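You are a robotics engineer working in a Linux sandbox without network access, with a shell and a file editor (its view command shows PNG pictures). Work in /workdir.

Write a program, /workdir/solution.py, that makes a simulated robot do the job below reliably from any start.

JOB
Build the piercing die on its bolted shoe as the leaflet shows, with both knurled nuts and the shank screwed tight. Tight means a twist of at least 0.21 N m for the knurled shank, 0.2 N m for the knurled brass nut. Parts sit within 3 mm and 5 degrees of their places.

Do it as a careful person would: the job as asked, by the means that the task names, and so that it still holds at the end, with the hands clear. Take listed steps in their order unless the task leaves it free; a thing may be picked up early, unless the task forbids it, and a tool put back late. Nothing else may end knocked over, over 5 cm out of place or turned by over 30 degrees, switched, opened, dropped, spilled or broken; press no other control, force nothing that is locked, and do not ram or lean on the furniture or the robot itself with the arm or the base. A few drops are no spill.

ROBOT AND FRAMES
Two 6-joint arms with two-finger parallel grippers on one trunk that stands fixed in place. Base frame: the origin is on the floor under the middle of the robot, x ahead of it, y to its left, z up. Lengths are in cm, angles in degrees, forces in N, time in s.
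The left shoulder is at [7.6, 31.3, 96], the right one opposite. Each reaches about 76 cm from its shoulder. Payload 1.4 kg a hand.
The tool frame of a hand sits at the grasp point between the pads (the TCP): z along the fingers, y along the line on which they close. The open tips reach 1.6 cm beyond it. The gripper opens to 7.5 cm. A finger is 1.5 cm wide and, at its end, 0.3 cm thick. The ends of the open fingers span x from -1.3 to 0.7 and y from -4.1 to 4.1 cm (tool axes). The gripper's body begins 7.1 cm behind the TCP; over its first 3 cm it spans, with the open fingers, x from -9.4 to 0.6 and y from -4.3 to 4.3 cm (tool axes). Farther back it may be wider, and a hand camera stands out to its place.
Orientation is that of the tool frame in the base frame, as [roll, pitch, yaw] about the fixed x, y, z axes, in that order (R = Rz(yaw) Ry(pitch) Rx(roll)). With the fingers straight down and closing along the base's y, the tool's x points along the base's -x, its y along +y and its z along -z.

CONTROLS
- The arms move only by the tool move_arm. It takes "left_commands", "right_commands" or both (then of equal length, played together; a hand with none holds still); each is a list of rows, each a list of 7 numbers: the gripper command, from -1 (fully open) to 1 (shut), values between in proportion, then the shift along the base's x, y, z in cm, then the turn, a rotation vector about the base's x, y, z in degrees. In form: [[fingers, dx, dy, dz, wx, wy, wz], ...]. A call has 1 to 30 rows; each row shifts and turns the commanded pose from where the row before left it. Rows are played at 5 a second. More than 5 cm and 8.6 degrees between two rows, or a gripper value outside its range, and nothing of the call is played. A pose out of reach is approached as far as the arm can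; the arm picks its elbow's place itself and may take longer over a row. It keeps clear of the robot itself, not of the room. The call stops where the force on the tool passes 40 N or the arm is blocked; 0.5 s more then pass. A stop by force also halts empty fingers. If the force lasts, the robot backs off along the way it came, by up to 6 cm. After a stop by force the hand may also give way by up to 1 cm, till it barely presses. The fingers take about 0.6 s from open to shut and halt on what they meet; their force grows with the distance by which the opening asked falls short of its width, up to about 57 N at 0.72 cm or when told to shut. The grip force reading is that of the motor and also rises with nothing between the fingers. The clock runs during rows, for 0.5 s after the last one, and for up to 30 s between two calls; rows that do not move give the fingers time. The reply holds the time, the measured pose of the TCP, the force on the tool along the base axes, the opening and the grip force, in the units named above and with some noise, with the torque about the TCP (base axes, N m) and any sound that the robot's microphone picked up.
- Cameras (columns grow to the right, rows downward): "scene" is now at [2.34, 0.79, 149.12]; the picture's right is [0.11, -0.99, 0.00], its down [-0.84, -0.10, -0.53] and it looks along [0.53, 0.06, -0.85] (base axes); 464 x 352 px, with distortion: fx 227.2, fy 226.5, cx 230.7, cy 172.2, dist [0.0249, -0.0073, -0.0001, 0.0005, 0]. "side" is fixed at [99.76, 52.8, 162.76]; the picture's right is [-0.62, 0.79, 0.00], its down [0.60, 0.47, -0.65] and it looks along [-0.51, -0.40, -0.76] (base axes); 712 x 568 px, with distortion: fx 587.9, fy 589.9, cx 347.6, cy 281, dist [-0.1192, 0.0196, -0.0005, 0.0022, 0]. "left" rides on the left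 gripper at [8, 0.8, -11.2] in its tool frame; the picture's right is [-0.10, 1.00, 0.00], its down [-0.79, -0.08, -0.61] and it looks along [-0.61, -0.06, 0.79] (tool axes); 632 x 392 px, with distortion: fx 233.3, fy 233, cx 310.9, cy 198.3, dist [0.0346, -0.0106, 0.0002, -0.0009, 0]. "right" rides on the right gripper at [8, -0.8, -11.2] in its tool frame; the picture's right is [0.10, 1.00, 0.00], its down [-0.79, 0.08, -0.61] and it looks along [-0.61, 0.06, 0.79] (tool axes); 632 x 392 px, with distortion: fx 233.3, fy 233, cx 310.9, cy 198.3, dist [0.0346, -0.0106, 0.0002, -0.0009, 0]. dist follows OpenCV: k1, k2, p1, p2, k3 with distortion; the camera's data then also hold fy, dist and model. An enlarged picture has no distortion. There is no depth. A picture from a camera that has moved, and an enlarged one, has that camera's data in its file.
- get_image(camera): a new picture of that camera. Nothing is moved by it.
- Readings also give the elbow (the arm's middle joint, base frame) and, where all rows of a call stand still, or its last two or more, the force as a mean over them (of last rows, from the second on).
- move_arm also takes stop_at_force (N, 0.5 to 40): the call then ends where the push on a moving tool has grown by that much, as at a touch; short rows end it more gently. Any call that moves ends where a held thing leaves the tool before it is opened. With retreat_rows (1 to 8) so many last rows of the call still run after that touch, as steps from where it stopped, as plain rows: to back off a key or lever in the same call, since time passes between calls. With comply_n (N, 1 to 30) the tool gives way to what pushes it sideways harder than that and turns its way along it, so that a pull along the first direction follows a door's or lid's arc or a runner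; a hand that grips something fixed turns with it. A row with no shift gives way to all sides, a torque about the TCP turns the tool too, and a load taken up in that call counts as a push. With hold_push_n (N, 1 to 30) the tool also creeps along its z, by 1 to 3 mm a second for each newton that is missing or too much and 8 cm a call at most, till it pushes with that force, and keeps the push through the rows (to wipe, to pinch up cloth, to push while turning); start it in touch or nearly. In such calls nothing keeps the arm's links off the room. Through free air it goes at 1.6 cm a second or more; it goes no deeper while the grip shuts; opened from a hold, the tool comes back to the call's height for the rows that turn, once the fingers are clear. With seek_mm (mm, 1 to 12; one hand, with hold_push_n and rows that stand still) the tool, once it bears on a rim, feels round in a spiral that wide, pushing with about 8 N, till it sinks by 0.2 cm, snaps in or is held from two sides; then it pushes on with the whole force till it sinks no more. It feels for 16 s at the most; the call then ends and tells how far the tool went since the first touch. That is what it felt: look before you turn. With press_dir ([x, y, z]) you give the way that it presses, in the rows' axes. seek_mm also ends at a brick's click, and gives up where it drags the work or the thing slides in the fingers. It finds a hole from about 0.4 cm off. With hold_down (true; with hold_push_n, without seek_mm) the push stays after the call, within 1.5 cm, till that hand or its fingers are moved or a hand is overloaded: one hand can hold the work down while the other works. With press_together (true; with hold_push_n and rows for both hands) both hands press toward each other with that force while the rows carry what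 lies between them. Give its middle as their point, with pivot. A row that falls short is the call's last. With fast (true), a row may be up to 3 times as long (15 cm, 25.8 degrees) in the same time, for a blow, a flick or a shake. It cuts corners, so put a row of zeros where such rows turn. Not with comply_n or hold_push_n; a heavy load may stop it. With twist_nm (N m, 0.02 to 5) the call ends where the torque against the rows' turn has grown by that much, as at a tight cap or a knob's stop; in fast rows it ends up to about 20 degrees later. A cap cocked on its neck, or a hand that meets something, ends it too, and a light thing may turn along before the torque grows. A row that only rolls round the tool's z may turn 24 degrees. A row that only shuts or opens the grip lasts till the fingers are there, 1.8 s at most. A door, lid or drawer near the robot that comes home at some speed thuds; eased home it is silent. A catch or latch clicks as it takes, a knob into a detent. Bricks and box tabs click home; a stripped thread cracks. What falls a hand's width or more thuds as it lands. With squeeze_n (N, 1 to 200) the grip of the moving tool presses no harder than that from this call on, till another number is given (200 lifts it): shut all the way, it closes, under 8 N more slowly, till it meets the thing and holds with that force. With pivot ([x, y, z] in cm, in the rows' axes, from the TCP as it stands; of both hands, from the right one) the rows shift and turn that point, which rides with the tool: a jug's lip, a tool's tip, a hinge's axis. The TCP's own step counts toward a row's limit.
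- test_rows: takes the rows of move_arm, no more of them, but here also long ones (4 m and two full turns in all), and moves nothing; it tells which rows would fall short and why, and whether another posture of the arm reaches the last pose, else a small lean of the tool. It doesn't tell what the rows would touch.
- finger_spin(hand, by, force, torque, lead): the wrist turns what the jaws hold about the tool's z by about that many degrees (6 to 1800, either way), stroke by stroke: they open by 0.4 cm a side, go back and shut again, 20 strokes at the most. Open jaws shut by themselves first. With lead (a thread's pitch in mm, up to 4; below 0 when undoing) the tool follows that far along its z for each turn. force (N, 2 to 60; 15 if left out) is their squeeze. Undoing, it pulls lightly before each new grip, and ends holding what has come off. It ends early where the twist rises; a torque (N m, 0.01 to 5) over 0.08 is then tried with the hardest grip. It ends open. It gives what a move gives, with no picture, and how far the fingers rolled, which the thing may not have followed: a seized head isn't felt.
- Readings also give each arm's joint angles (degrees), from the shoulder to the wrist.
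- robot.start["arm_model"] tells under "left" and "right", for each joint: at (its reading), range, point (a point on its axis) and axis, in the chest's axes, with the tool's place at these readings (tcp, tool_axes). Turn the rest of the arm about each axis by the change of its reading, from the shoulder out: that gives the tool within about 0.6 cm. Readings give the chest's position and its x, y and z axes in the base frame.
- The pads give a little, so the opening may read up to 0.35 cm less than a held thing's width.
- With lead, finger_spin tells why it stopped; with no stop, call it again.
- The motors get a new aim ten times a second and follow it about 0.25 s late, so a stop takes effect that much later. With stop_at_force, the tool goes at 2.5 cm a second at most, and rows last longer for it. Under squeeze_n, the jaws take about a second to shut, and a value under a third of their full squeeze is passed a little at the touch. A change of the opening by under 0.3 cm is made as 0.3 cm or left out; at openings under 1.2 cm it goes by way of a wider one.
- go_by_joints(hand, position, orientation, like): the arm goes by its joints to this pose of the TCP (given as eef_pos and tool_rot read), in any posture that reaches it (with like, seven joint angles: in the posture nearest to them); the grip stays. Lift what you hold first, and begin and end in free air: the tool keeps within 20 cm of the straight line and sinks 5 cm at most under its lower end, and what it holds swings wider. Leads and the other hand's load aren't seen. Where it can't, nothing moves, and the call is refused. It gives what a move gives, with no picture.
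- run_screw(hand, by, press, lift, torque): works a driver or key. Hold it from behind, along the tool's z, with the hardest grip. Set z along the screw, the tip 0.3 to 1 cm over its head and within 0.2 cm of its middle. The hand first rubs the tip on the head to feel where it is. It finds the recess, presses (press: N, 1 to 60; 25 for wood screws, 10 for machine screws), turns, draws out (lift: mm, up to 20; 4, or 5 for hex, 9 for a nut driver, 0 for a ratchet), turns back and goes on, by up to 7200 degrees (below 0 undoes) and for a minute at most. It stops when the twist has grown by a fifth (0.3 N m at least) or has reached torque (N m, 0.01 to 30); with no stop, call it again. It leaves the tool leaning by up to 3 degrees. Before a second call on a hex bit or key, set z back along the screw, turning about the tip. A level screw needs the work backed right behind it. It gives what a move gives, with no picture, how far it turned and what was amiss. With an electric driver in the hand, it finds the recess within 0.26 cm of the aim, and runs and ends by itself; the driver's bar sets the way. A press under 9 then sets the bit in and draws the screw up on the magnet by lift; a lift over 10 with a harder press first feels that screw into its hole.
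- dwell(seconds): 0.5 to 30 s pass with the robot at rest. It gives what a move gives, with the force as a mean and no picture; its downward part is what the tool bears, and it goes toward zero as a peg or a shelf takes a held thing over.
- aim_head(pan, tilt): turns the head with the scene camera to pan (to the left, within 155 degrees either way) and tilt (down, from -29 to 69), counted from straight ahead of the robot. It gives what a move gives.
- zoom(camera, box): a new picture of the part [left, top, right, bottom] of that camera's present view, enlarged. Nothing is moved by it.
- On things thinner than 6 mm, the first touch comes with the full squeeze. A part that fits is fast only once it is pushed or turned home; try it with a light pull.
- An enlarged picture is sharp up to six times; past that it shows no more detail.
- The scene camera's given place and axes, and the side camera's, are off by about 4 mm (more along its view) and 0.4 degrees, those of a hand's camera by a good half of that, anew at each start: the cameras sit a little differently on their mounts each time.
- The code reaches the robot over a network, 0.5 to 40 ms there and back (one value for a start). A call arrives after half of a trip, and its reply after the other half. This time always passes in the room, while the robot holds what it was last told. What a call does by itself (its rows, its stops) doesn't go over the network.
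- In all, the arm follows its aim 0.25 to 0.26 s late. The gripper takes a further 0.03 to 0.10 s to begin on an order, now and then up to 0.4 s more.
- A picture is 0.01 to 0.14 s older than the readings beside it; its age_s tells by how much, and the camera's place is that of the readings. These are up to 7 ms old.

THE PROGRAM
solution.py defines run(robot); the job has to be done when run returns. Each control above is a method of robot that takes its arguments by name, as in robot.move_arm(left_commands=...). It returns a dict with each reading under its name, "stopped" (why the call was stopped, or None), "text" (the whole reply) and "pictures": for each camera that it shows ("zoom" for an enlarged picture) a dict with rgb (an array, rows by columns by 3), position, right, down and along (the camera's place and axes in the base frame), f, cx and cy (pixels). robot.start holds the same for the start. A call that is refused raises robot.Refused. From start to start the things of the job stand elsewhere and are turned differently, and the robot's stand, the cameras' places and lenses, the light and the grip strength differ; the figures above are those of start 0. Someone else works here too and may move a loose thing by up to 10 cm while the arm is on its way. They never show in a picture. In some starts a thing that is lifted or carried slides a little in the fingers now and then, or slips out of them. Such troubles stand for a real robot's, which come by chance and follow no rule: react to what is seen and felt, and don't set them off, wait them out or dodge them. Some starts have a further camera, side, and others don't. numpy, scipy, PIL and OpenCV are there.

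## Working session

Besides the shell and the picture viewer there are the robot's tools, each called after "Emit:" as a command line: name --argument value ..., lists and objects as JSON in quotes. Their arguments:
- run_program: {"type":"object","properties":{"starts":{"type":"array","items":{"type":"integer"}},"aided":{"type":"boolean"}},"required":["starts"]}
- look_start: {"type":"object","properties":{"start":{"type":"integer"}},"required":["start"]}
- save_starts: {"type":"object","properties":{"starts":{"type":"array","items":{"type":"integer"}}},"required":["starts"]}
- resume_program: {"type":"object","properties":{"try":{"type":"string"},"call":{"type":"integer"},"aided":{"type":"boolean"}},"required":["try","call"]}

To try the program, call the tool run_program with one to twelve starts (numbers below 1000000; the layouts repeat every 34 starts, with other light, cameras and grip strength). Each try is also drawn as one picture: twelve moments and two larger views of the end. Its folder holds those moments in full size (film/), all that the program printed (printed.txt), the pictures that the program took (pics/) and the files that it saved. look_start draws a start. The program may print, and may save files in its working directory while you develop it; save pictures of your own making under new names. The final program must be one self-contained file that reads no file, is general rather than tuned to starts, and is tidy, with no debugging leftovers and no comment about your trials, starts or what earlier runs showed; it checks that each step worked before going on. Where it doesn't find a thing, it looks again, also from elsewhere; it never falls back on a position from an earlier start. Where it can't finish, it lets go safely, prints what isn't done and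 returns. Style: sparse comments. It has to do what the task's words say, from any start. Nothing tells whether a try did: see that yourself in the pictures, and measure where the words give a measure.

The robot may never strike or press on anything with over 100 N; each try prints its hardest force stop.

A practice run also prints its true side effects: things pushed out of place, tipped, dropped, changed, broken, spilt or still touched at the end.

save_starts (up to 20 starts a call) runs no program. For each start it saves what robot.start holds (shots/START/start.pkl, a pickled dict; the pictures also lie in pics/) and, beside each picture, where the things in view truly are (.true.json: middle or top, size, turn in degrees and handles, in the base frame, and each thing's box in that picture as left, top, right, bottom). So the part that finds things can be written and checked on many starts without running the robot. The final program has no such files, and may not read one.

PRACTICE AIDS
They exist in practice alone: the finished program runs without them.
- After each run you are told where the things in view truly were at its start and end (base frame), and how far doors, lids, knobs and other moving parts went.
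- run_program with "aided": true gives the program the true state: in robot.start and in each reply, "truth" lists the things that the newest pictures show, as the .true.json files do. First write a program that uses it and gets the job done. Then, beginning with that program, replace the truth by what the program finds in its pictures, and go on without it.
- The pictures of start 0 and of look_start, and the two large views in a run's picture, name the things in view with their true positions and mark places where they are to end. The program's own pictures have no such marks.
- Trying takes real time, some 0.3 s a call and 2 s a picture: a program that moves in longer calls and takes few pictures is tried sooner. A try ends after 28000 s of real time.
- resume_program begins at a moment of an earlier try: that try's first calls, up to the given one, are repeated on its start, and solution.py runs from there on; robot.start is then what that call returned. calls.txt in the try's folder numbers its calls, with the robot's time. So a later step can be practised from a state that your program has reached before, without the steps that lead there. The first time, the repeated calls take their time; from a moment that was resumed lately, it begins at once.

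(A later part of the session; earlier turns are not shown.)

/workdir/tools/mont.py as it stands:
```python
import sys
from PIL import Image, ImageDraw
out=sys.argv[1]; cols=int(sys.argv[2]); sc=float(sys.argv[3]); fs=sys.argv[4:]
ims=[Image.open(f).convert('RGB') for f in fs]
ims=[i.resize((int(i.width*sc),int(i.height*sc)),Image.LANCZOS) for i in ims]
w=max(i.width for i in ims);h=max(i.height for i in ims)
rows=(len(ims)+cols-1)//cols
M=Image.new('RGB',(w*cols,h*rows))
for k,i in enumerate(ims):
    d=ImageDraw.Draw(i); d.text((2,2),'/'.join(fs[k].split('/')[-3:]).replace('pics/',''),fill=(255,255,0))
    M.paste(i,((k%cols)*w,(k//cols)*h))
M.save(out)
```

View /workdir/pics/m.png

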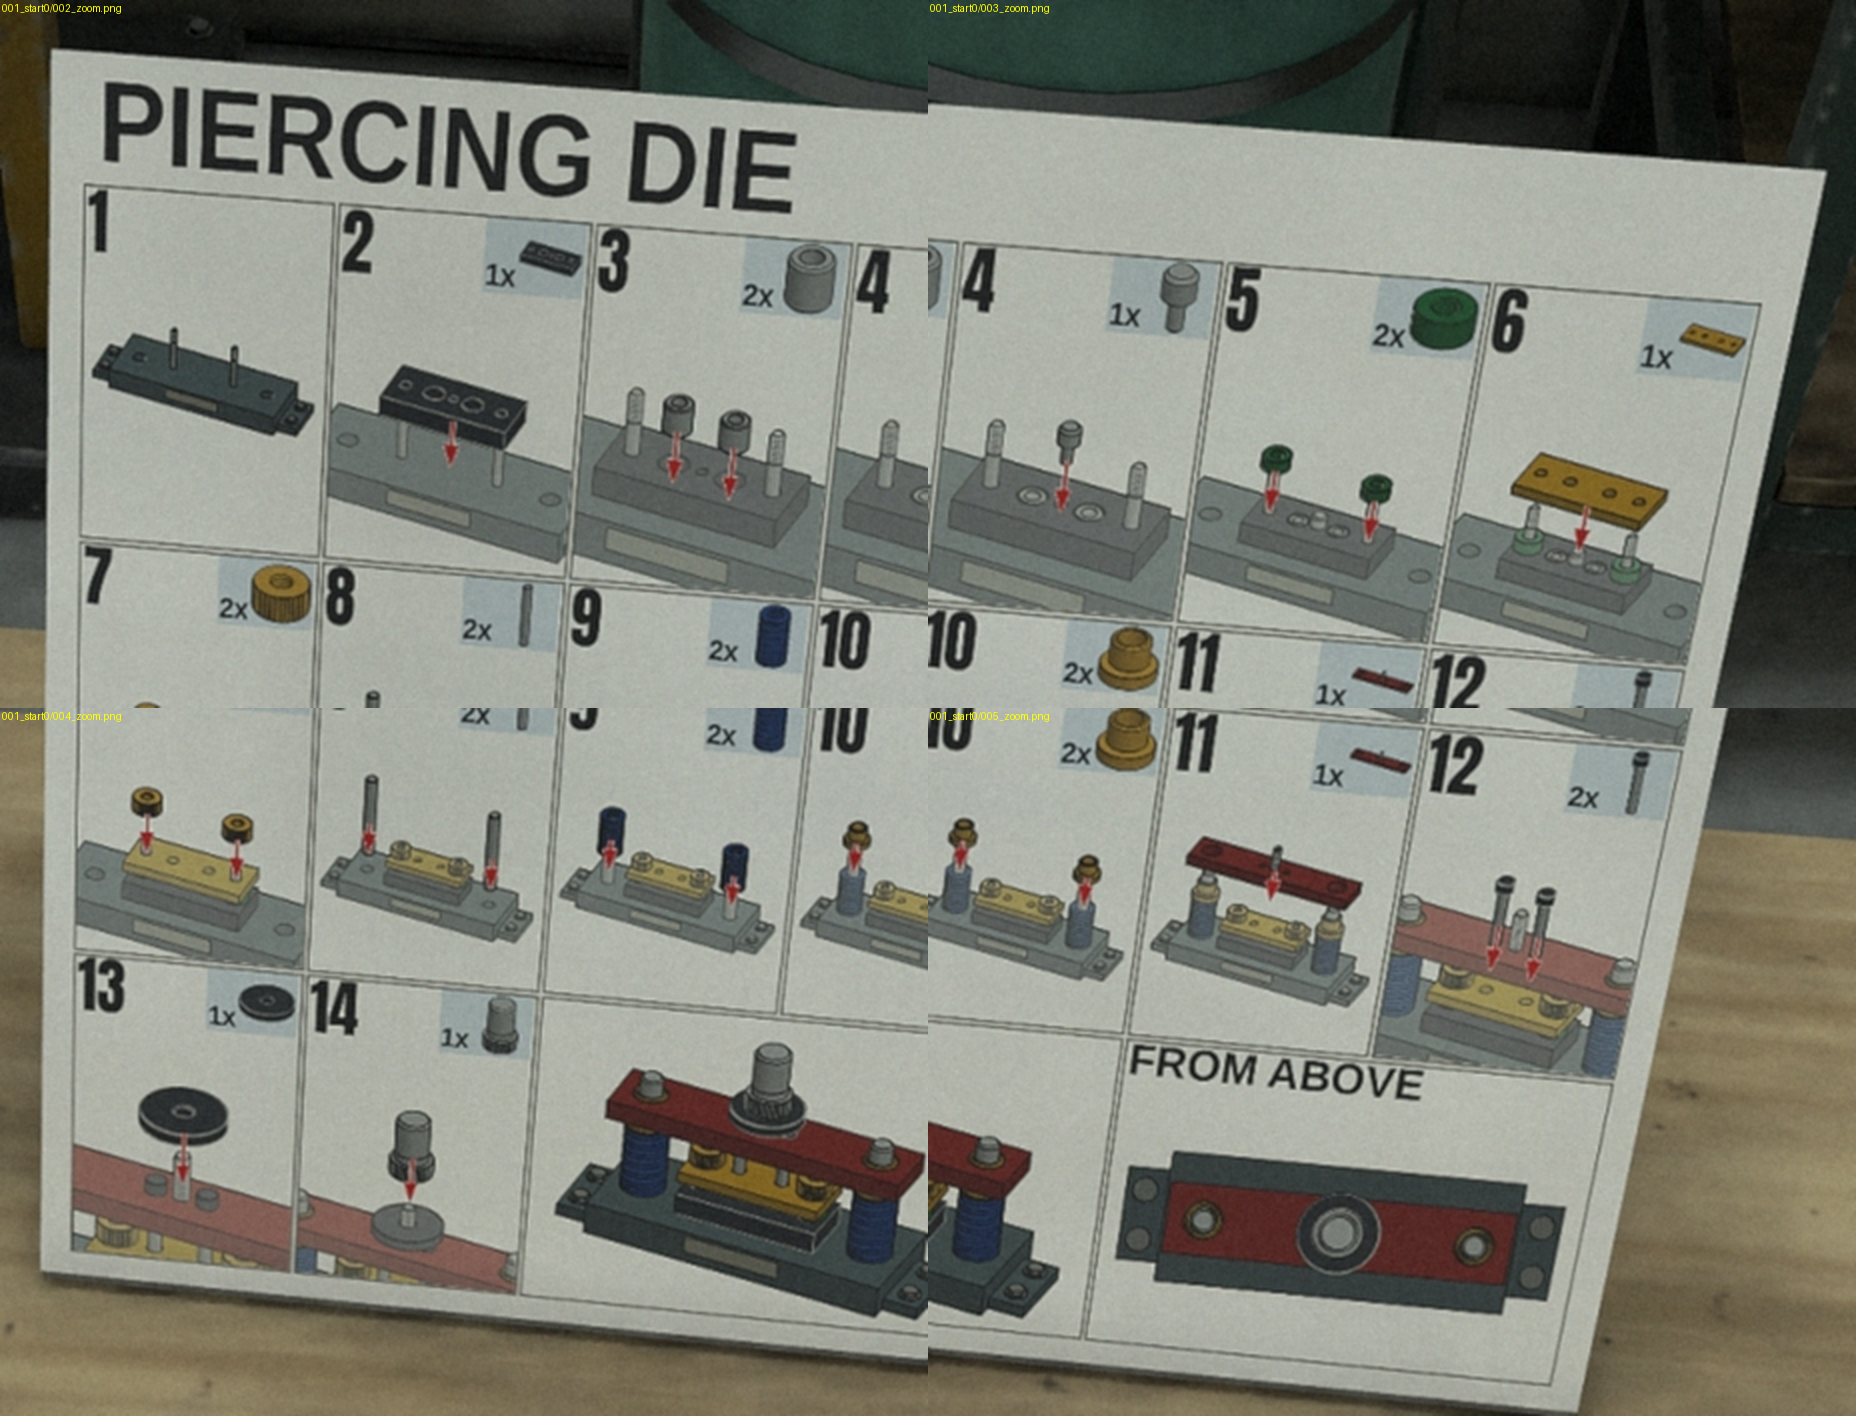

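View /workdir/pics/m2.png

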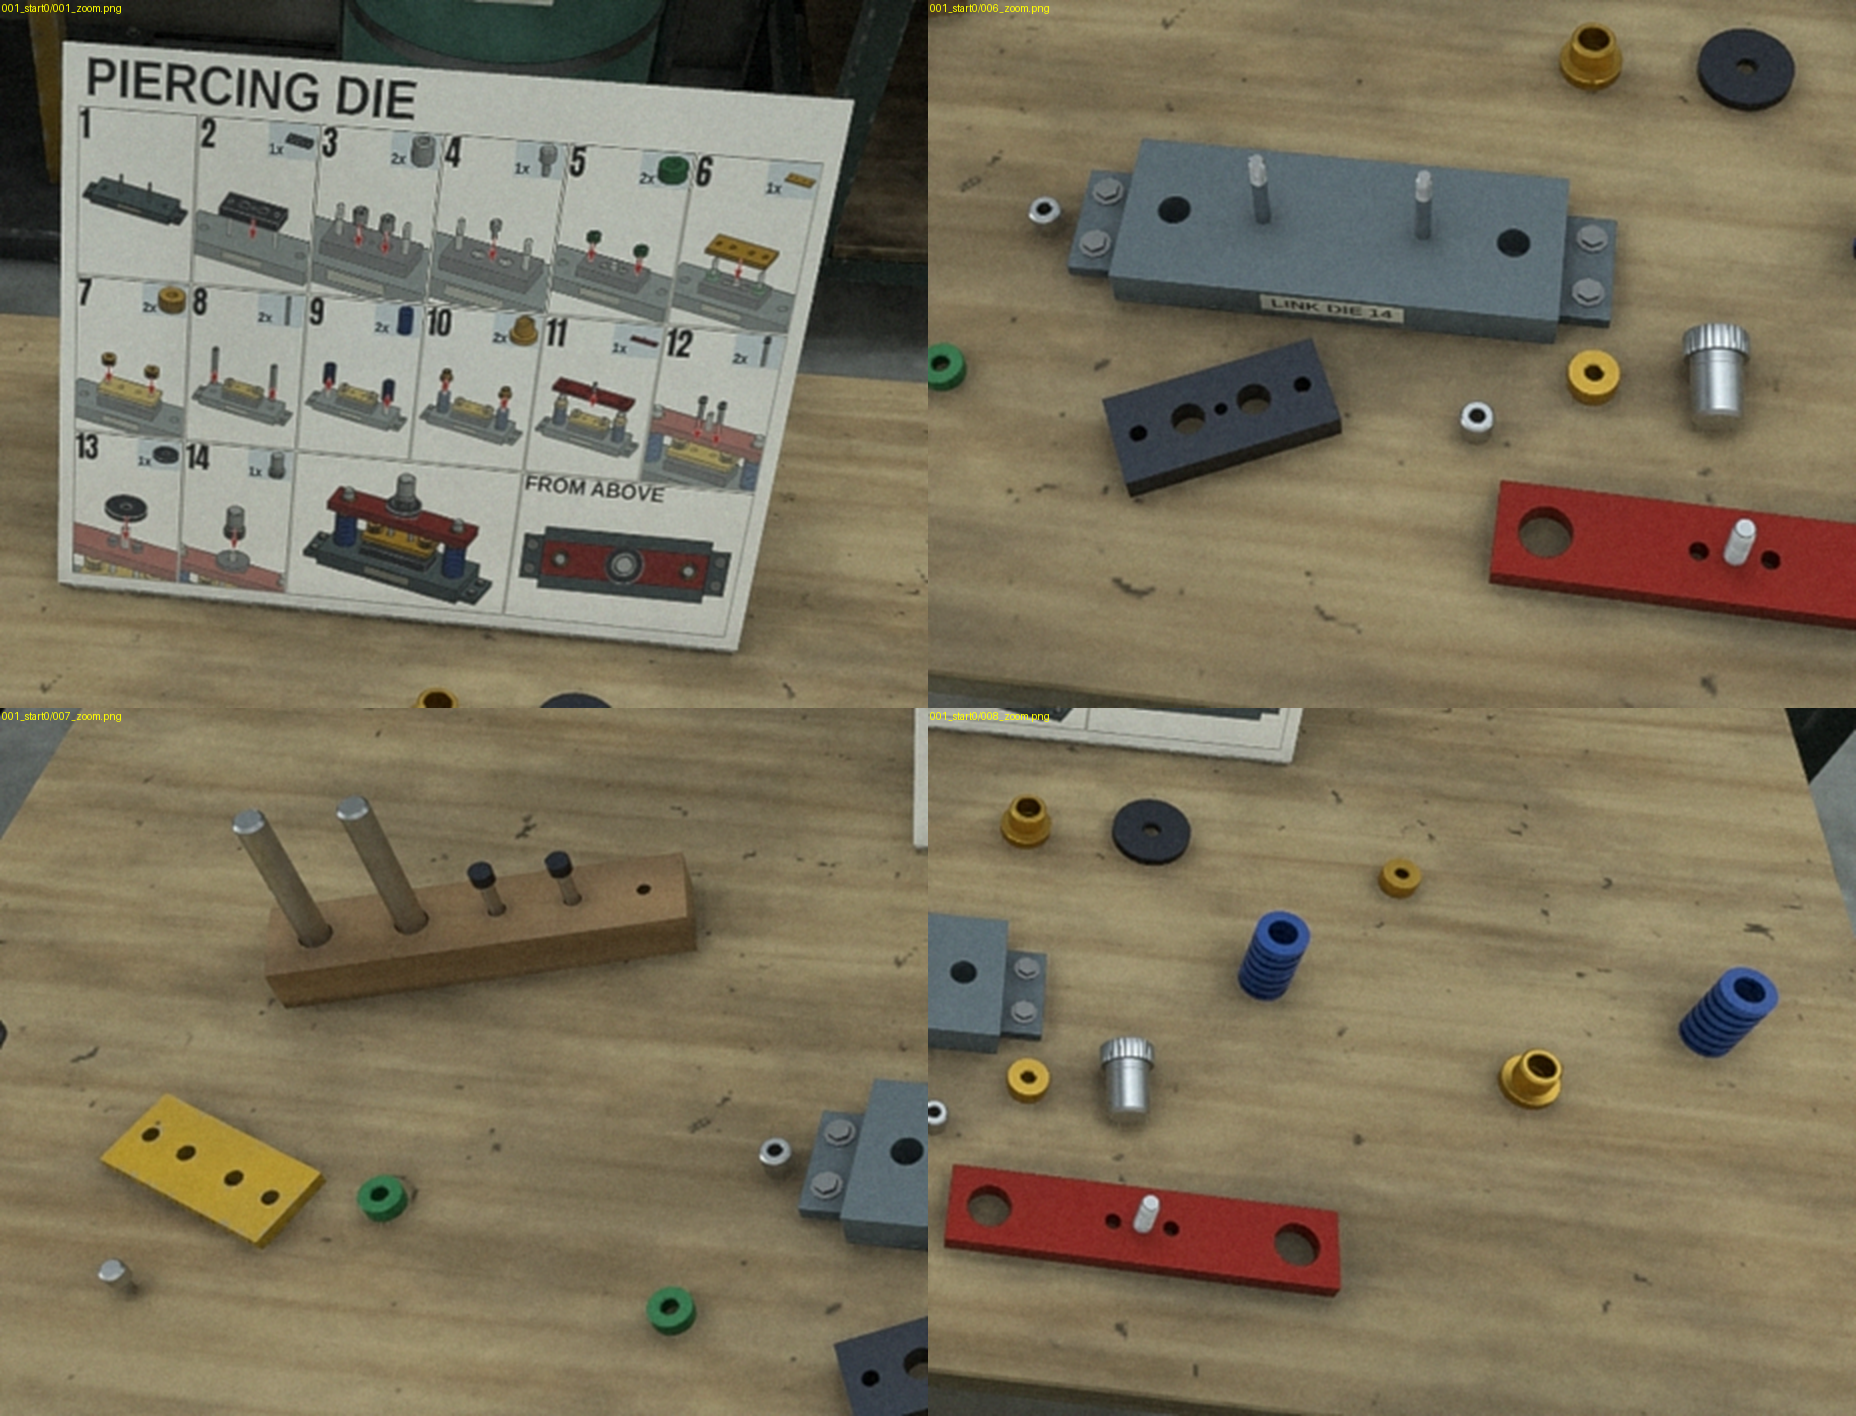

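```bash
cd /workdir; ls shots/*/pics | head -40; python3 tools/mont.py pics/m.png 3 1.4 shots/{1,2,3,4,5,6,7,8,9}/pics/000_scene.png; python3 - <<'EOF'
import json,glob,pickle
for s in range(20):
    d={}
    for c in ['scene','side','left','right']:
        try: t=json.load(open(f'shots/{s}/pics/000_{c}.true.json'))
        except: continue
        for th in t['things']:
            d[(th['name'],tuple(th['centre']))]=th
    st=pickle.load(open(f'shots/{s}/start.pkl','rb'))
    print(s, len(d), st['head pan, tilt'], st['chest position'], list(st['pictures']))
    if s<6:
        for k,th in sorted(d.items()):
            print('    ',th['name'],th['centre'],th['size'],th['yaw'],th['tilt'],th['foot_top_z'], {k:v for k,v in th.items() if k not in ('name','centre','size','yaw','tilt','foot_top_z','box')})
EOF
```

```text
shots/0/pics:
000_left.json
000_left.png
000_left.true.json
000_right.json
000_right.png
000_right.true.json
000_scene.json
000_scene.png
000_scene.true.json
000_side.json
000_side.png
000_side.true.json

shots/1/pics:
000_left.json
000_left.png
000_left.true.json
000_right.json
000_right.png
000_right.true.json
000_scene.json
000_scene.png
000_scene.true.json
000_side.json
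000_side.png
000_side.true.json

shots/10/pics:
000_left.json
000_left.png
000_left.true.json
000_right.json
000_right.png
000_right.true.json
000_scene.json
000_scene.png
000_scene.true.json
000_side.json
000_side.png
0 16 [6.5, 57.7] [-0.03, -0.01, 96.01] ['scene', 'right', 'left', 'side']
     black backing disc [63.9, -10.0, 74.4] [5.2, 5.2, 0.8] 139.0 0 [74.0, 74.8] {}
     black die block [39.6, 14.4, 74.8] [10.4, 4.6, 1.6] 116.0 0 [74.0, 75.6] {}
     blue die spring [52.2, -43.9, 76.6] [3.2, 3.2, 5.2] -131.0 0 [74.0, 79.2] {}
     blue die spring [53.2, -17.2, 76.6] [3.2, 3.2, 5.2] -121.0 0 [74.0, 79.2] {}
     brass guide bush [47.4, -32.6, 75.2] [3.4, 3.4, 2.4] 93.0 0 [74.0, 76.4] {}
     brass guide bush [63.4, -1.7, 75.2] [3.4, 3.4, 2.4] 12.0 0 [74.0, 76.4] {}
     green spacer [40.8, 28.4, 74.5] [2.2, 2.2, 1.0] -131.0 0 [74.0, 75.0] {}
     green spacer [45.4, 44.3, 74.5] [2.2, 2.2, 1.0] 164.0 0 [74.0, 75.0] {}
     guide pillar [59.7, 52.3, 80.0] [1.6, 1.6, 10.8] -73.0 0 [74.6, 85.4] {}
     guide pillar [61.2, 47.5, 80.0] [1.6, 1.6, 10.8] -73.0 0 [74.6, 85.4] {}
     piercing punch [62.6, 43.2, 77.2] [1.3, 1.3, 5.3] -73.0 0 [74.6, 79.9] {}
     red punch holder [35.1, -9.7, 76.2] [21.6, 4.6, 4.4] -91.0 0 [74.0, 78.4] {}
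     short locating pin [39.2, 54.9, 75.0] [1.2, 1.2, 2.1] -16.0 0 [74.0, 76.1] {}
     steel die button [40.7, 2.4, 74.8] [1.6, 1.6, 1.6] -55.0 0 [74.0, 75.6] {}
     steel die button [49.8, 25.3, 74.8] [1.6, 1.6, 1.6] 125.0 0 [74.0, 75.6] {}
     yellow stripper plate [46.1, 53.4, 74.4] [10.4, 4.6, 0.8] 68.0 0 [74.0, 74.8] {}
1 16 [-14.5, 61.5] [-0.0, 0.02, 95.99] ['scene', 'right', 'left', 'side']
     black backing disc [37.1, -58.5, 74.4] [5.2, 5.2, 0.8] 16.0 0 [74.0, 74.8] {}
     black die block [58.2, -9.1, 74.8] [10.4, 4.6, 1.6] 99.0 0 [74.0, 75.6] {}
     blue die spring [30.2, -12.5, 76.6] [3.2, 3.2, 5.2] 131.0 0 [74.0, 79.2] {}
     blue die spring [35.5, -19.5, 76.6] [3.2, 3.2, 5.2] 167.0 0 [74.0, 79.2] {}
     brass guide bush [46.2, -43.0, 75.2] [3.4, 3.4, 2.4] 113.0 0 [74.0, 76.4] {}
     brass guide bush [58.7, -51.5, 75.2] [3.4, 3.4, 2.4] 145.0 0 [74.0, 76.4] {}
     green spacer [33.2, 22.6, 74.5] [2.2, 2.2, 1.0] -33.0 0 [74.0, 75.0] {}
     green spacer [34.2, 2.9, 74.5] [2.2, 2.2, 1.0] -66.0 0 [74.0, 75.0] {}
     guide pillar [46.3, 18.4, 80.0] [1.6, 1.6, 10.8] -73.0 0 [74.6, 85.4] {}
     guide pillar [47.8, 13.6, 80.0] [1.6, 1.6, 10.8] -73.0 0 [74.6, 85.4] {}
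     piercing punch [49.1, 9.3, 77.2] [1.3, 1.3, 5.3] -73.0 0 [74.6, 79.9] {}
     red punch holder [39.9, -31.0, 76.2] [21.6, 4.6, 4.4] 154.0 0 [74.0, 78.4] {}
     short locating pin [61.4, -4.5, 75.0] [1.2, 1.2, 2.1] 122.0 0 [74.0, 76.1] {}
     steel die button [33.0, -6.3, 74.8] [1.6, 1.6, 1.6] -34.0 0 [74.0, 75.6] {}
     steel die button [47.0, 27.9, 74.8] [1.6, 1.6, 1.6] -122.0 0 [74.0, 75.6] {}
     yellow stripper plate [64.0, 13.4, 74.4] [10.4, 4.6, 0.8] -119.0 0 [74.0, 74.8] {}
2 16 [1.8, 59.4] [-0.02, 0.0, 95.99] ['scene', 'right', 'left', 'side']
     black backing disc [26.8, -41.4, 74.4] [5.2, 5.2, 0.8] -7.0 0 [74.0, 74.8] {}
     black die block [42.4, 44.4, 74.8] [10.4, 4.6, 1.6] -84.0 0 [74.0, 75.6] {}
     blue die spring [46.2, -16.6, 76.6] [3.2, 3.2, 5.2] 109.0 0 [74.0, 79.2] {}
     blue die spring [50.0, -42.5, 76.6] [3.2, 3.2, 5.2] 93.0 0 [74.0, 79.2] {}
     brass guide bush [51.9, -15.2, 75.2] [3.4, 3.4, 2.4] 85.0 0 [74.0, 76.4] {}
     brass guide bush [55.6, -50.2, 75.2] [3.4, 3.4, 2.4] 29.0 0 [74.0, 76.4] {}
     green spacer [49.6, 44.9, 74.5] [2.2, 2.2, 1.0] 100.0 0 [74.0, 75.0] {}
     green spacer [61.2, 39.0, 74.5] [2.2, 2.2, 1.0] 97.0 0 [74.0, 75.0] {}
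     guide pillar [53.9, 36.9, 80.0] [1.6, 1.6, 10.8] -86.0 0 [74.6, 85.4] {}
     guide pillar [54.2, 31.9, 80.0] [1.6, 1.6, 10.8] -86.0 0 [74.6, 85.4] {}
     piercing punch [54.5, 27.4, 77.2] [1.3, 1.3, 5.3] -86.0 0 [74.6, 79.9] {}
     red punch holder [35.1, -9.6, 76.2] [21.6, 4.6, 4.4] -73.0 0 [74.0, 78.4] {}
     short locating pin [34.6, 24.2, 75.8] [1.2, 1.2, 2.1] 15.0 0 [74.8, 76.9] {}
     steel die button [24.7, 1.2, 74.8] [1.6, 1.6, 1.6] 108.0 0 [74.0, 75.6] {}
     steel die button [45.6, 18.7, 74.8] [1.6, 1.6, 1.6] -39.0 0 [74.0, 75.6] {}
     yellow stripper plate [36.7, 24.9, 74.4] [10.4, 4.6, 0.8] -117.0 0 [74.0, 74.8] {}
3 16 [-9.1, 60.6] [0.01, 0.01, 96.0] ['scene', 'right', 'left', 'side']
     black backing disc [29.4, 1.2, 74.4] [5.2, 5.2, 0.8] -12.0 0 [74.0, 74.8] {}
     black die block [59.0, 40.6, 74.8] [10.4, 4.6, 1.6] -155.0 0 [74.0, 75.6] {}
     blue die spring [41.6, -42.2, 76.6] [3.2, 3.2, 5.2] 142.0 0 [74.0, 79.2] {}
     blue die spring [55.9, -38.4, 76.6] [3.2, 3.2, 5.2] -146.0 0 [74.0, 79.2] {}
     brass guide bush [49.1, -46.8, 75.2] [3.4, 3.4, 2.4] 64.0 0 [74.0, 76.4] {}
     brass guide bush [65.3, -34.8, 75.2] [3.4, 3.4, 2.4] -178.0 0 [74.0, 76.4] {}
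     green spacer [29.1, 8.2, 74.5] [2.2, 2.2, 1.0] -36.0 0 [74.0, 75.0] {}
     green spacer [59.3, 28.1, 74.5] [2.2, 2.2, 1.0] -102.0 0 [74.0, 75.0] {}
     guide pillar [51.0, 29.6, 80.0] [1.6, 1.6, 10.8] -89.0 0 [74.6, 85.4] {}
     guide pillar [51.1, 24.6, 80.0] [1.6, 1.6, 10.8] -89.0 0 [74.6, 85.4] {}
     piercing punch [51.2, 20.1, 77.2] [1.3, 1.3, 5.3] -89.0 0 [74.6, 79.9] {}
     red punch holder [30.9, -34.1, 76.2] [21.6, 4.6, 4.4] -88.0 0 [74.0, 78.4] {}
     short locating pin [54.9, 6.0, 74.6] [1.2, 1.2, 2.1] -65.0 90 [73.9, 75.3] {}
     steel die button [35.4, 8.5, 74.8] [1.6, 1.6, 1.6] -90.0 0 [74.0, 75.6] {}
     steel die button [54.9, -4.9, 74.8] [1.6, 1.6, 1.6] 115.0 0 [74.0, 75.6] {}
     yellow stripper plate [43.9, 37.3, 74.4] [10.4, 4.6, 0.8] -4.0 0 [74.0, 74.8] {}
4 16 [-1.7, 59.4] [-0.01, 0.01, 96.01] ['scene', 'right', 'left', 'side']
     black backing disc [41.4, -49.4, 74.4] [5.2, 5.2, 0.8] -166.0 0 [74.0, 74.8] {}
     black die block [33.5, 0.0, 74.8] [10.4, 4.6, 1.6] -128.0 0 [74.0, 75.6] {}
     blue die spring [60.9, -8.9, 76.6] [3.2, 3.2, 5.2] 108.0 0 [74.0, 79.2] {}
     blue die spring [67.3, -37.7, 76.6] [3.2, 3.2, 5.2] -178.0 0 [74.0, 79.2] {}
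     brass guide bush [44.5, -16.5, 75.2] [3.4, 3.4, 2.4] 164.0 0 [74.0, 76.4] {}
     brass guide bush [46.3, -38.6, 75.2] [3.4, 3.4, 2.4] 77.0 0 [74.0, 76.4] {}
     green spacer [31.3, 16.6, 74.5] [2.2, 2.2, 1.0] -142.0 0 [74.0, 75.0] {}
     green spacer [70.6, 31.1, 74.5] [2.2, 2.2, 1.0] -131.0 0 [74.0, 75.0] {}
     guide pillar [59.7, 43.4, 80.0] [1.6, 1.6, 10.8] -89.0 0 [74.6, 85.4] {}
     guide pillar [59.8, 38.4, 80.0] [1.6, 1.6, 10.8] -89.0 0 [74.6, 85.4] {}
     piercing punch [59.9, 33.9, 77.2] [1.3, 1.3, 5.3] -89.0 0 [74.6, 79.9] {}
     red punch holder [39.2, -31.7, 76.2] [21.6, 4.6, 4.4] -94.0 0 [74.0, 78.4] {}
     short locating pin [34.3, 34.9, 75.8] [1.2, 1.2, 2.1] 43.0 0 [74.8, 76.9] {}
     steel die button [42.2, 24.9, 74.8] [1.6, 1.6, 1.6] 172.0 0 [74.0, 75.6] {}
     steel die button [42.8, -4.6, 74.8] [1.6, 1.6, 1.6] -25.0 0 [74.0, 75.6] {}
     yellow stripper plate [34.6, 39.0, 74.4] [10.4, 4.6, 0.8] -69.0 0 [74.0, 74.8] {}
5 16 [-15.9, 60.5] [0.01, -0.0, 95.98] ['scene', 'right', 'left', 'side']
     black backing disc [45.8, -42.8, 74.4] [5.2, 5.2, 0.8] -104.0 0 [74.0, 74.8] {}
     black die block [36.1, -3.3, 74.8] [10.4, 4.6, 1.6] 50.0 0 [74.0, 75.6] {}
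     blue die spring [32.8, -13.7, 76.6] [3.2, 3.2, 5.2] -137.0 0 [74.0, 79.2] {}
     blue die spring [55.9, -62.9, 76.6] [3.2, 3.2, 5.2] 27.0 0 [74.0, 79.2] {}
     brass guide bush [42.7, -53.2, 75.2] [3.4, 3.4, 2.4] -158.0 0 [74.0, 76.4] {}
     brass guide bush [53.2, -44.4, 75.2] [3.4, 3.4, 2.4] -28.0 0 [74.0, 76.4] {}
     green spacer [29.5, 29.2, 74.5] [2.2, 2.2, 1.0] -180.0 0 [74.0, 75.0] {}
     green spacer [58.8, 32.0, 74.5] [2.2, 2.2, 1.0] 150.0 0 [74.0, 75.0] {}
     guide pillar [52.0, 19.0, 80.0] [1.6, 1.6, 10.8] -90.0 0 [74.6, 85.4] {}
     guide pillar [52.0, 24.0, 80.0] [1.6, 1.6, 10.8] -90.0 0 [74.6, 85.4] {}
     piercing punch [52.0, 14.5, 77.2] [1.3, 1.3, 5.3] -90.0 0 [74.6, 79.9] {}
     red punch holder [26.9, -33.5, 76.2] [21.6, 4.6, 4.4] 86.0 0 [74.0, 78.4] {}
     short locating pin [47.5, 0.0, 75.0] [1.2, 1.2, 2.1] 171.0 0 [74.0, 76.1] {}
     steel die button [63.1, -6.6, 74.8] [1.6, 1.6, 1.6] -141.0 0 [74.0, 75.6] {}
     steel die button [65.7, 7.4, 74.8] [1.6, 1.6, 1.6] 142.0 0 [74.0, 75.6] {}
     yellow stripper plate [34.0, 12.0, 74.4] [10.4, 4.6, 0.8] -114.0 0 [74.0, 74.8] {}
6 16 [-2.8, 61.9] [-0.01, 0.01, 96.01] ['scene', 'right', 'left', 'side']
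7 16 [14.3, 60.2] [-0.0, -0.01, 95.99] ['scene', 'right', 'left', 'side']
8 16 [6.9, 59.3] [-0.0, 0.01, 96.01] ['scene', 'right', 'left', 'side']
9 16 [0.8, 58.4] [0.0, 0.0, 95.99] ['scene', 'right', 'left', 'side']
10 16 [12.4, 60.0] [0.01, 0.01, 96.0] ['scene', 'right', 'left', 'side']
11 16 [19.5, 63.8] [0.02, 0.01, 95.99] ['scene', 'right', 'left', 'side']
12 16 [-8.7, 62.4] [0.01, -0.0, 95.99] ['scene', 'right', 'left', 'side']
13 16 [-6.0, 53.9] [-0.01, 0.01, 96.0] ['scene', 'right', 'left', 'side']
14 16 [11.8, 54.0] [-0.0, 0.01, 95.99] ['scene', 'right', 'left', 'side']
15 16 [-10.3, 59.8] [-0.01, -0.02, 96.01] ['scene', 'right', 'left', 'side']
16 16 [4.6, 60.9] [-0.0, 0.01, 96.01] ['scene', 'right', 'left', 'side']
17 16 [-4.5, 61.6] [0.01, 0.0, 95.99] ['scene', 'right', 'left', 'side']
18 16 [4.2, 63.0] [-0.0, 0.02, 96.0] ['scene', 'right', 'left', 'side']
19 16 [-1.2, 59.8] [0.0, -0.0, 95.99] ['scene', 'right', 'left', 'side']
```

View /workdir/pics/m.png

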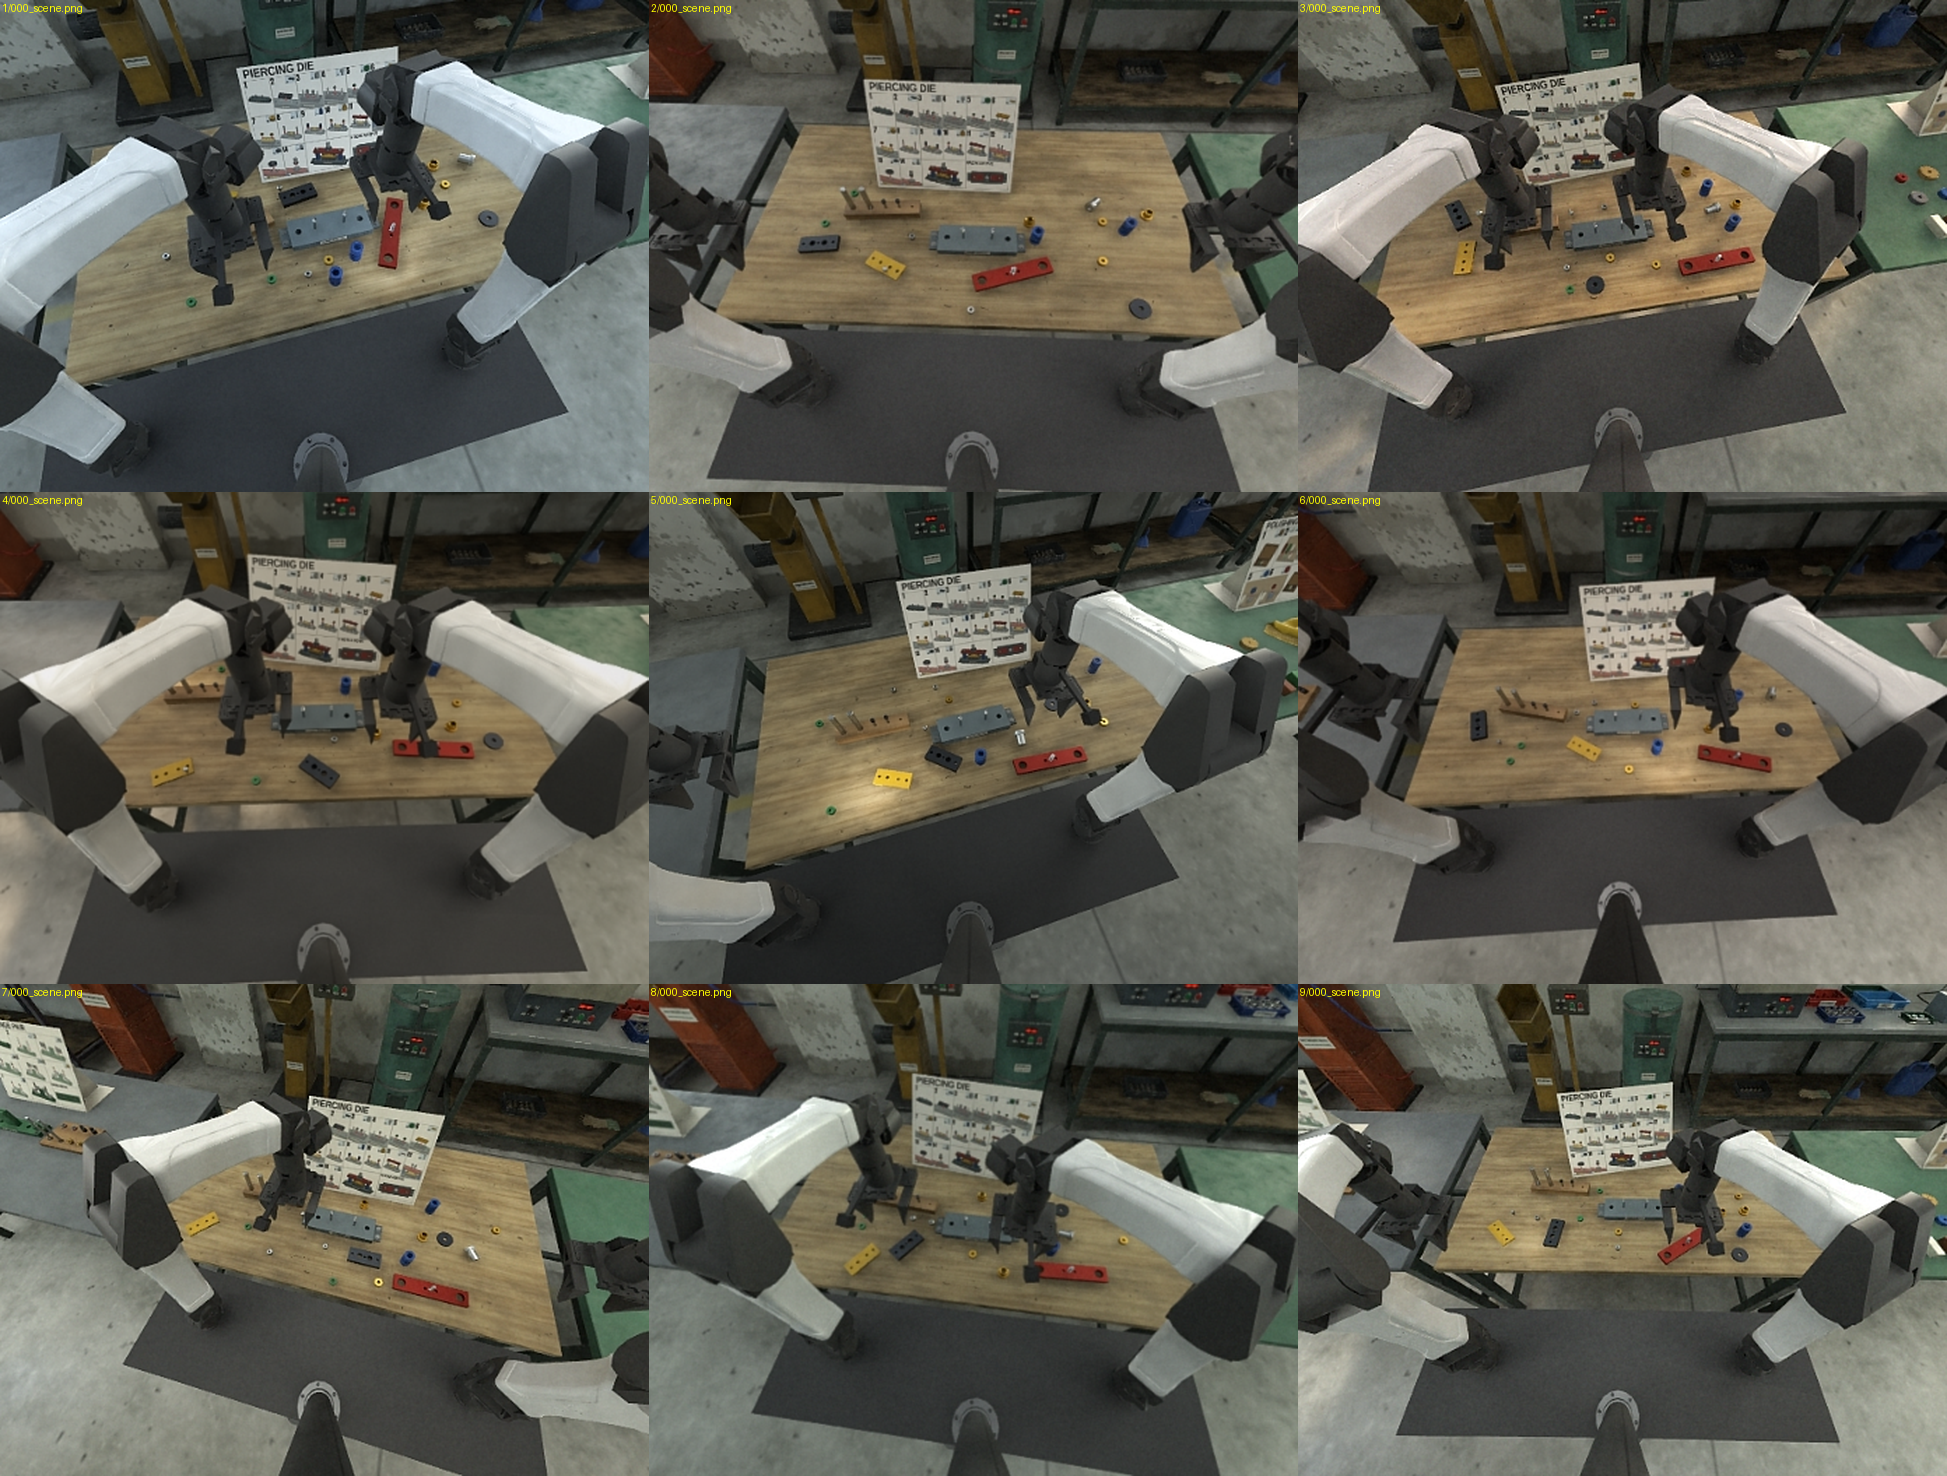

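```bash
cd /workdir; python3 - <<'EOF'
import json,glob,pickle
import numpy as np
allp={}
for s in range(20):
    d={}
    for c in ['scene','side','left','right']:
        try: t=json.load(open(f'shots/{s}/pics/000_{c}.true.json'))
        except: continue
        for th in t['things']:
            d[(th['name'],tuple(th['centre']))]=th
    st=pickle.load(open(f'shots/{s}/start.pkl','rb'))
    print(s, st['left_eef_pos'],st['left_tool_rot'],st['right_eef_pos'],st['right_tool_rot'], {c:(p['rgb'].shape[:2],p['f']) for c,p in st['pictures'].items()}, st['pictures']['side']['position'])
    for k,th in sorted(d.items()):
        allp.setdefault(th['name'],[]).append(th['centre'])
        if th['tilt']!=0 or (th['foot_top_z'][0]!=74.0 and th['name'] not in('guide pillar','piercing punch')) or 'pin' in th['name']:
            print('    ',th['name'],th['centre'],th['size'],th['yaw'],th['tilt'],th['foot_top_z'])
for n,p in allp.items():
    p=np.array(p); print(n,len(p),p.min(0),p.max(0))
EOF
python3 tools/mont.py pics/m.png 3 0.9 shots/{1,2,3,4,5,6,7,8,9}/pics/000_side.png
```

```text
0 [24.32, 48.85, 98.66] [179.2, -0.9, -179.8] [27.74, -44.02, 98.45] [-178.9, -0.6, 179.7] {'scene': ((352, 464), 227.2), 'right': ((392, 632), 233.3), 'left': ((392, 632), 233.3), 'side': ((568, 712), 587.9)} [ 99.76  52.8  162.76]
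     short locating pin [39.2, 54.9, 75.0] [1.2, 1.2, 2.1] -16.0 0 [74.0, 76.1]
1 [26.85, 6.11, 98.74] [-180.0, 1.0, 179.6] [31.65, -23.54, 98.73] [179.4, 0.3, 180.0] {'scene': ((352, 464), 228.1), 'right': ((392, 632), 233.3), 'left': ((392, 632), 233.3), 'side': ((568, 712), 539.1)} [ 96.39  41.59 147.55]
     short locating pin [61.4, -4.5, 75.0] [1.2, 1.2, 2.1] 122.0 0 [74.0, 76.1]
2 [24.5, 48.45, 98.49] [179.5, 0.0, -179.7] [27.68, -43.9, 98.39] [-179.3, -0.6, 179.7] {'scene': ((352, 464), 213.3), 'right': ((392, 632), 233.3), 'left': ((392, 632), 233.3), 'side': ((568, 712), 562.7)} [ 95.64 -23.45 173.91]
     short locating pin [34.6, 24.2, 75.8] [1.2, 1.2, 2.1] 15.0 0 [74.8, 76.9]
3 [30.69, 12.8, 98.79] [-179.1, 0.0, 179.7] [31.22, -12.57, 98.72] [-179.9, 1.1, -179.8] {'scene': ((352, 464), 203.0), 'right': ((392, 632), 233.3), 'left': ((392, 632), 233.3), 'side': ((568, 712), 691.5)} [  22.71 -115.72  160.25]
     short locating pin [54.9, 6.0, 74.6] [1.2, 1.2, 2.1] -65.0 90 [73.9, 75.3]
4 [31.75, 11.06, 98.76] [179.8, 0.8, 179.9] [30.07, -14.26, 98.73] [179.1, 0.2, -179.7] {'scene': ((352, 464), 212.8), 'right': ((392, 632), 233.3), 'left': ((392, 632), 233.3), 'side': ((568, 712), 548.7)} [ 39.85  76.26 150.  ]
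     short locating pin [34.3, 34.9, 75.8] [1.2, 1.2, 2.1] 43.0 0 [74.8, 76.9]
5 [29.26, 40.75, 98.46] [179.1, -1.4, -179.8] [29.0, -26.74, 98.68] [179.2, 0.4, -179.8] {'scene': ((352, 464), 194.2), 'right': ((392, 632), 233.3), 'left': ((392, 632), 233.3), 'side': ((568, 712), 563.6)} [100.13 -27.34 174.56]
     short locating pin [47.5, 0.0, 75.0] [1.2, 1.2, 2.1] 171.0 0 [74.0, 76.1]
6 [28.06, 43.9, 102.14] [179.3, -0.1, -179.7] [28.36, -17.52, 101.81] [179.1, 0.1, -179.7] {'scene': ((352, 464), 183.4), 'right': ((392, 632), 233.3), 'left': ((392, 632), 233.3), 'side': ((568, 712), 489.3)} [ 76.35  48.01 172.49]
     short locating pin [39.4, 35.9, 75.0] [1.2, 1.2, 2.1] 125.0 0 [74.0, 76.1]
7 [29.54, 15.94, 98.74] [179.8, 0.9, 179.7] [26.48, -45.79, 98.43] [-178.8, -0.3, 179.7] {'scene': ((352, 464), 177.4), 'right': ((392, 632), 233.3), 'left': ((392, 632), 233.3), 'side': ((568, 712), 611.2)} [101.56 -14.83 170.99]
     short locating pin [45.4, 19.1, 75.0] [1.2, 1.2, 2.1] -113.0 0 [74.0, 76.1]
8 [31.23, 24.33, 98.69] [-179.7, 0.6, 179.9] [26.92, -5.54, 98.71] [180.0, 0.8, -179.7] {'scene': ((352, 464), 188.1), 'right': ((392, 632), 233.3), 'left': ((392, 632), 233.3), 'side': ((568, 712), 613.3)} [ 90.24  58.98 148.5 ]
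     short locating pin [61.5, 37.6, 75.0] [1.2, 1.2, 2.1] 42.0 0 [74.0, 76.1]
9 [26.85, 45.09, 98.48] [179.4, -0.6, -179.9] [29.7, -15.21, 98.78] [179.2, 0.4, -179.8] {'scene': ((352, 464), 175.1), 'right': ((392, 632), 233.3), 'left': ((392, 632), 233.3), 'side': ((568, 712), 551.2)} [115.39  32.08 162.21]
     short locating pin [52.6, 39.3, 75.0] [1.2, 1.2, 2.1] 155.0 0 [74.0, 76.1]
10 [27.36, 28.34, 98.61] [-179.4, 0.2, -180.0] [27.14, -2.55, 98.84] [179.0, 0.1, -179.8] {'scene': ((352, 464), 178.6), 'right': ((392, 632), 233.3), 'left': ((392, 632), 233.3), 'side': ((568, 712), 546.6)} [108.79  41.82 158.48]
     short locating pin [59.2, 24.4, 75.0] [1.2, 1.2, 2.1] -146.0 0 [74.0, 76.1]
11 [18.92, 52.47, 103.2] [179.0, -0.5, -179.6] [27.25, -1.92, 98.84] [178.7, 0.3, -179.8] {'scene': ((352, 464), 238.2), 'right': ((392, 632), 233.3), 'left': ((392, 632), 233.3), 'side': ((568, 712), 563.8)} [ 22.73 105.21 149.38]
     short locating pin [44.5, 47.0, 75.0] [1.2, 1.2, 2.1] -55.0 0 [74.0, 76.1]
12 [30.95, 12.44, 98.8] [-179.1, 0.1, -180.0] [24.73, -47.72, 98.56] [-179.9, -0.4, 179.7] {'scene': ((352, 464), 205.0), 'right': ((392, 632), 233.3), 'left': ((392, 632), 233.3), 'side': ((568, 712), 556.6)} [ 74.21 -22.09 181.51]
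     short locating pin [32.3, 31.6, 75.0] [1.2, 1.2, 2.1] 75.0 0 [74.0, 76.1]
13 [29.49, 41.79, 101.7] [178.8, 0.3, -179.5] [33.31, -21.07, 98.74] [179.2, 0.3, -179.7] {'scene': ((352, 464), 179.0), 'right': ((392, 632), 233.3), 'left': ((392, 632), 233.3), 'side': ((568, 712), 589.7)} [ 22.1  -99.24 156.89]
     short locating pin [47.4, -27.3, 75.9] [1.2, 1.2, 2.1] 34.0 0 [74.9, 77.0]
14 [26.62, 40.18, 98.65] [-180.0, 0.5, -179.9] [31.44, -34.88, 98.31] [-179.0, -1.1, 179.7] {'scene': ((352, 464), 205.2), 'right': ((392, 632), 233.3), 'left': ((392, 632), 233.3), 'side': ((568, 712), 520.2)} [  7.59 -38.99 175.25]
     short locating pin [56.7, 11.7, 75.0] [1.2, 1.2, 2.1] 153.0 0 [74.0, 76.1]
15 [30.83, 12.65, 98.77] [-179.0, 0.3, 179.7] [29.69, -15.01, 98.74] [179.1, 0.1, -179.7] {'scene': ((352, 464), 196.4), 'right': ((392, 632), 233.3), 'left': ((392, 632), 233.3), 'side': ((568, 712), 668.2)} [  28.81 -103.01  143.7 ]
     short locating pin [44.7, 18.1, 75.0] [1.2, 1.2, 2.1] -130.0 0 [74.0, 76.1]
16 [31.2, 12.95, 98.89] [-179.6, 1.4, -179.9] [30.33, -13.75, 98.77] [179.0, 0.2, -179.6] {'scene': ((352, 464), 183.7), 'right': ((392, 632), 233.3), 'left': ((392, 632), 233.3), 'side': ((568, 712), 567.5)} [ 87.82  37.26 167.95]
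     short locating pin [57.0, 39.3, 75.0] [1.2, 1.2, 2.1] 61.0 0 [74.0, 76.1]
17 [31.46, 11.03, 98.83] [-179.0, 0.4, 179.7] [29.35, -15.94, 98.73] [179.0, 0.4, 180.0] {'scene': ((352, 464), 226.4), 'right': ((392, 632), 233.3), 'left': ((392, 632), 233.3), 'side': ((568, 712), 674.1)} [144.93  22.09 171.85]
     short locating pin [46.7, 25.7, 75.0] [1.2, 1.2, 2.1] -54.0 0 [74.0, 76.1]
18 [33.23, 21.36, 98.76] [-179.2, 0.6, 179.9] [31.1, -11.27, 98.74] [179.6, -0.6, -179.6] {'scene': ((352, 464), 236.6), 'right': ((392, 632), 233.3), 'left': ((392, 632), 233.3), 'side': ((568, 712), 505.3)} [117.66  33.87 152.55]
     short locating pin [29.9, 13.1, 75.0] [1.2, 1.2, 2.1] -51.0 0 [74.0, 76.1]
19 [26.07, 46.3, 98.66] [-179.9, -0.4, -179.7] [26.23, -8.21, 98.75] [179.8, 0.8, -179.7] {'scene': ((352, 464), 217.6), 'right': ((392, 632), 233.3), 'left': ((392, 632), 233.3), 'side': ((568, 712), 691.5)} [   4.9  -119.22  173.2 ]
     short locating pin [52.8, 14.3, 75.0] [1.2, 1.2, 2.1] -83.0 0 [74.0, 76.1]
black backing disc 20 [ 26.8 -58.5  74.4] [67.2  2.2 74.4]
black die block 20 [29.  -9.1 74.8] [59.  47.8 74.8]
blue die spring 40 [ 27.7 -62.9  76.6] [67.5 23.7 76.6]
brass guide bush 40 [ 25.5 -53.2  75.2] [68.1 12.  75.2]
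green spacer 40 [25.  -7.9 74.5] [70.6 58.1 74.5]
guide pillar 40 [40.4 10.7 80. ] [65.2 69.6 80. ]
piercing punch 20 [43.5  6.4 77.2] [64.7 60.1 77.2]
red punch holder 20 [ 26.4 -53.5  76.2] [70.2 -9.6 76.2]
short locating pin 20 [ 29.9 -27.3  74.6] [61.5 54.9 75.9]
steel die button 40 [ 24.2 -25.   74.8] [67.7 60.9 74.8]
yellow stripper plate 20 [28.6  9.3 74.4] [64.  61.7 74.4]
```

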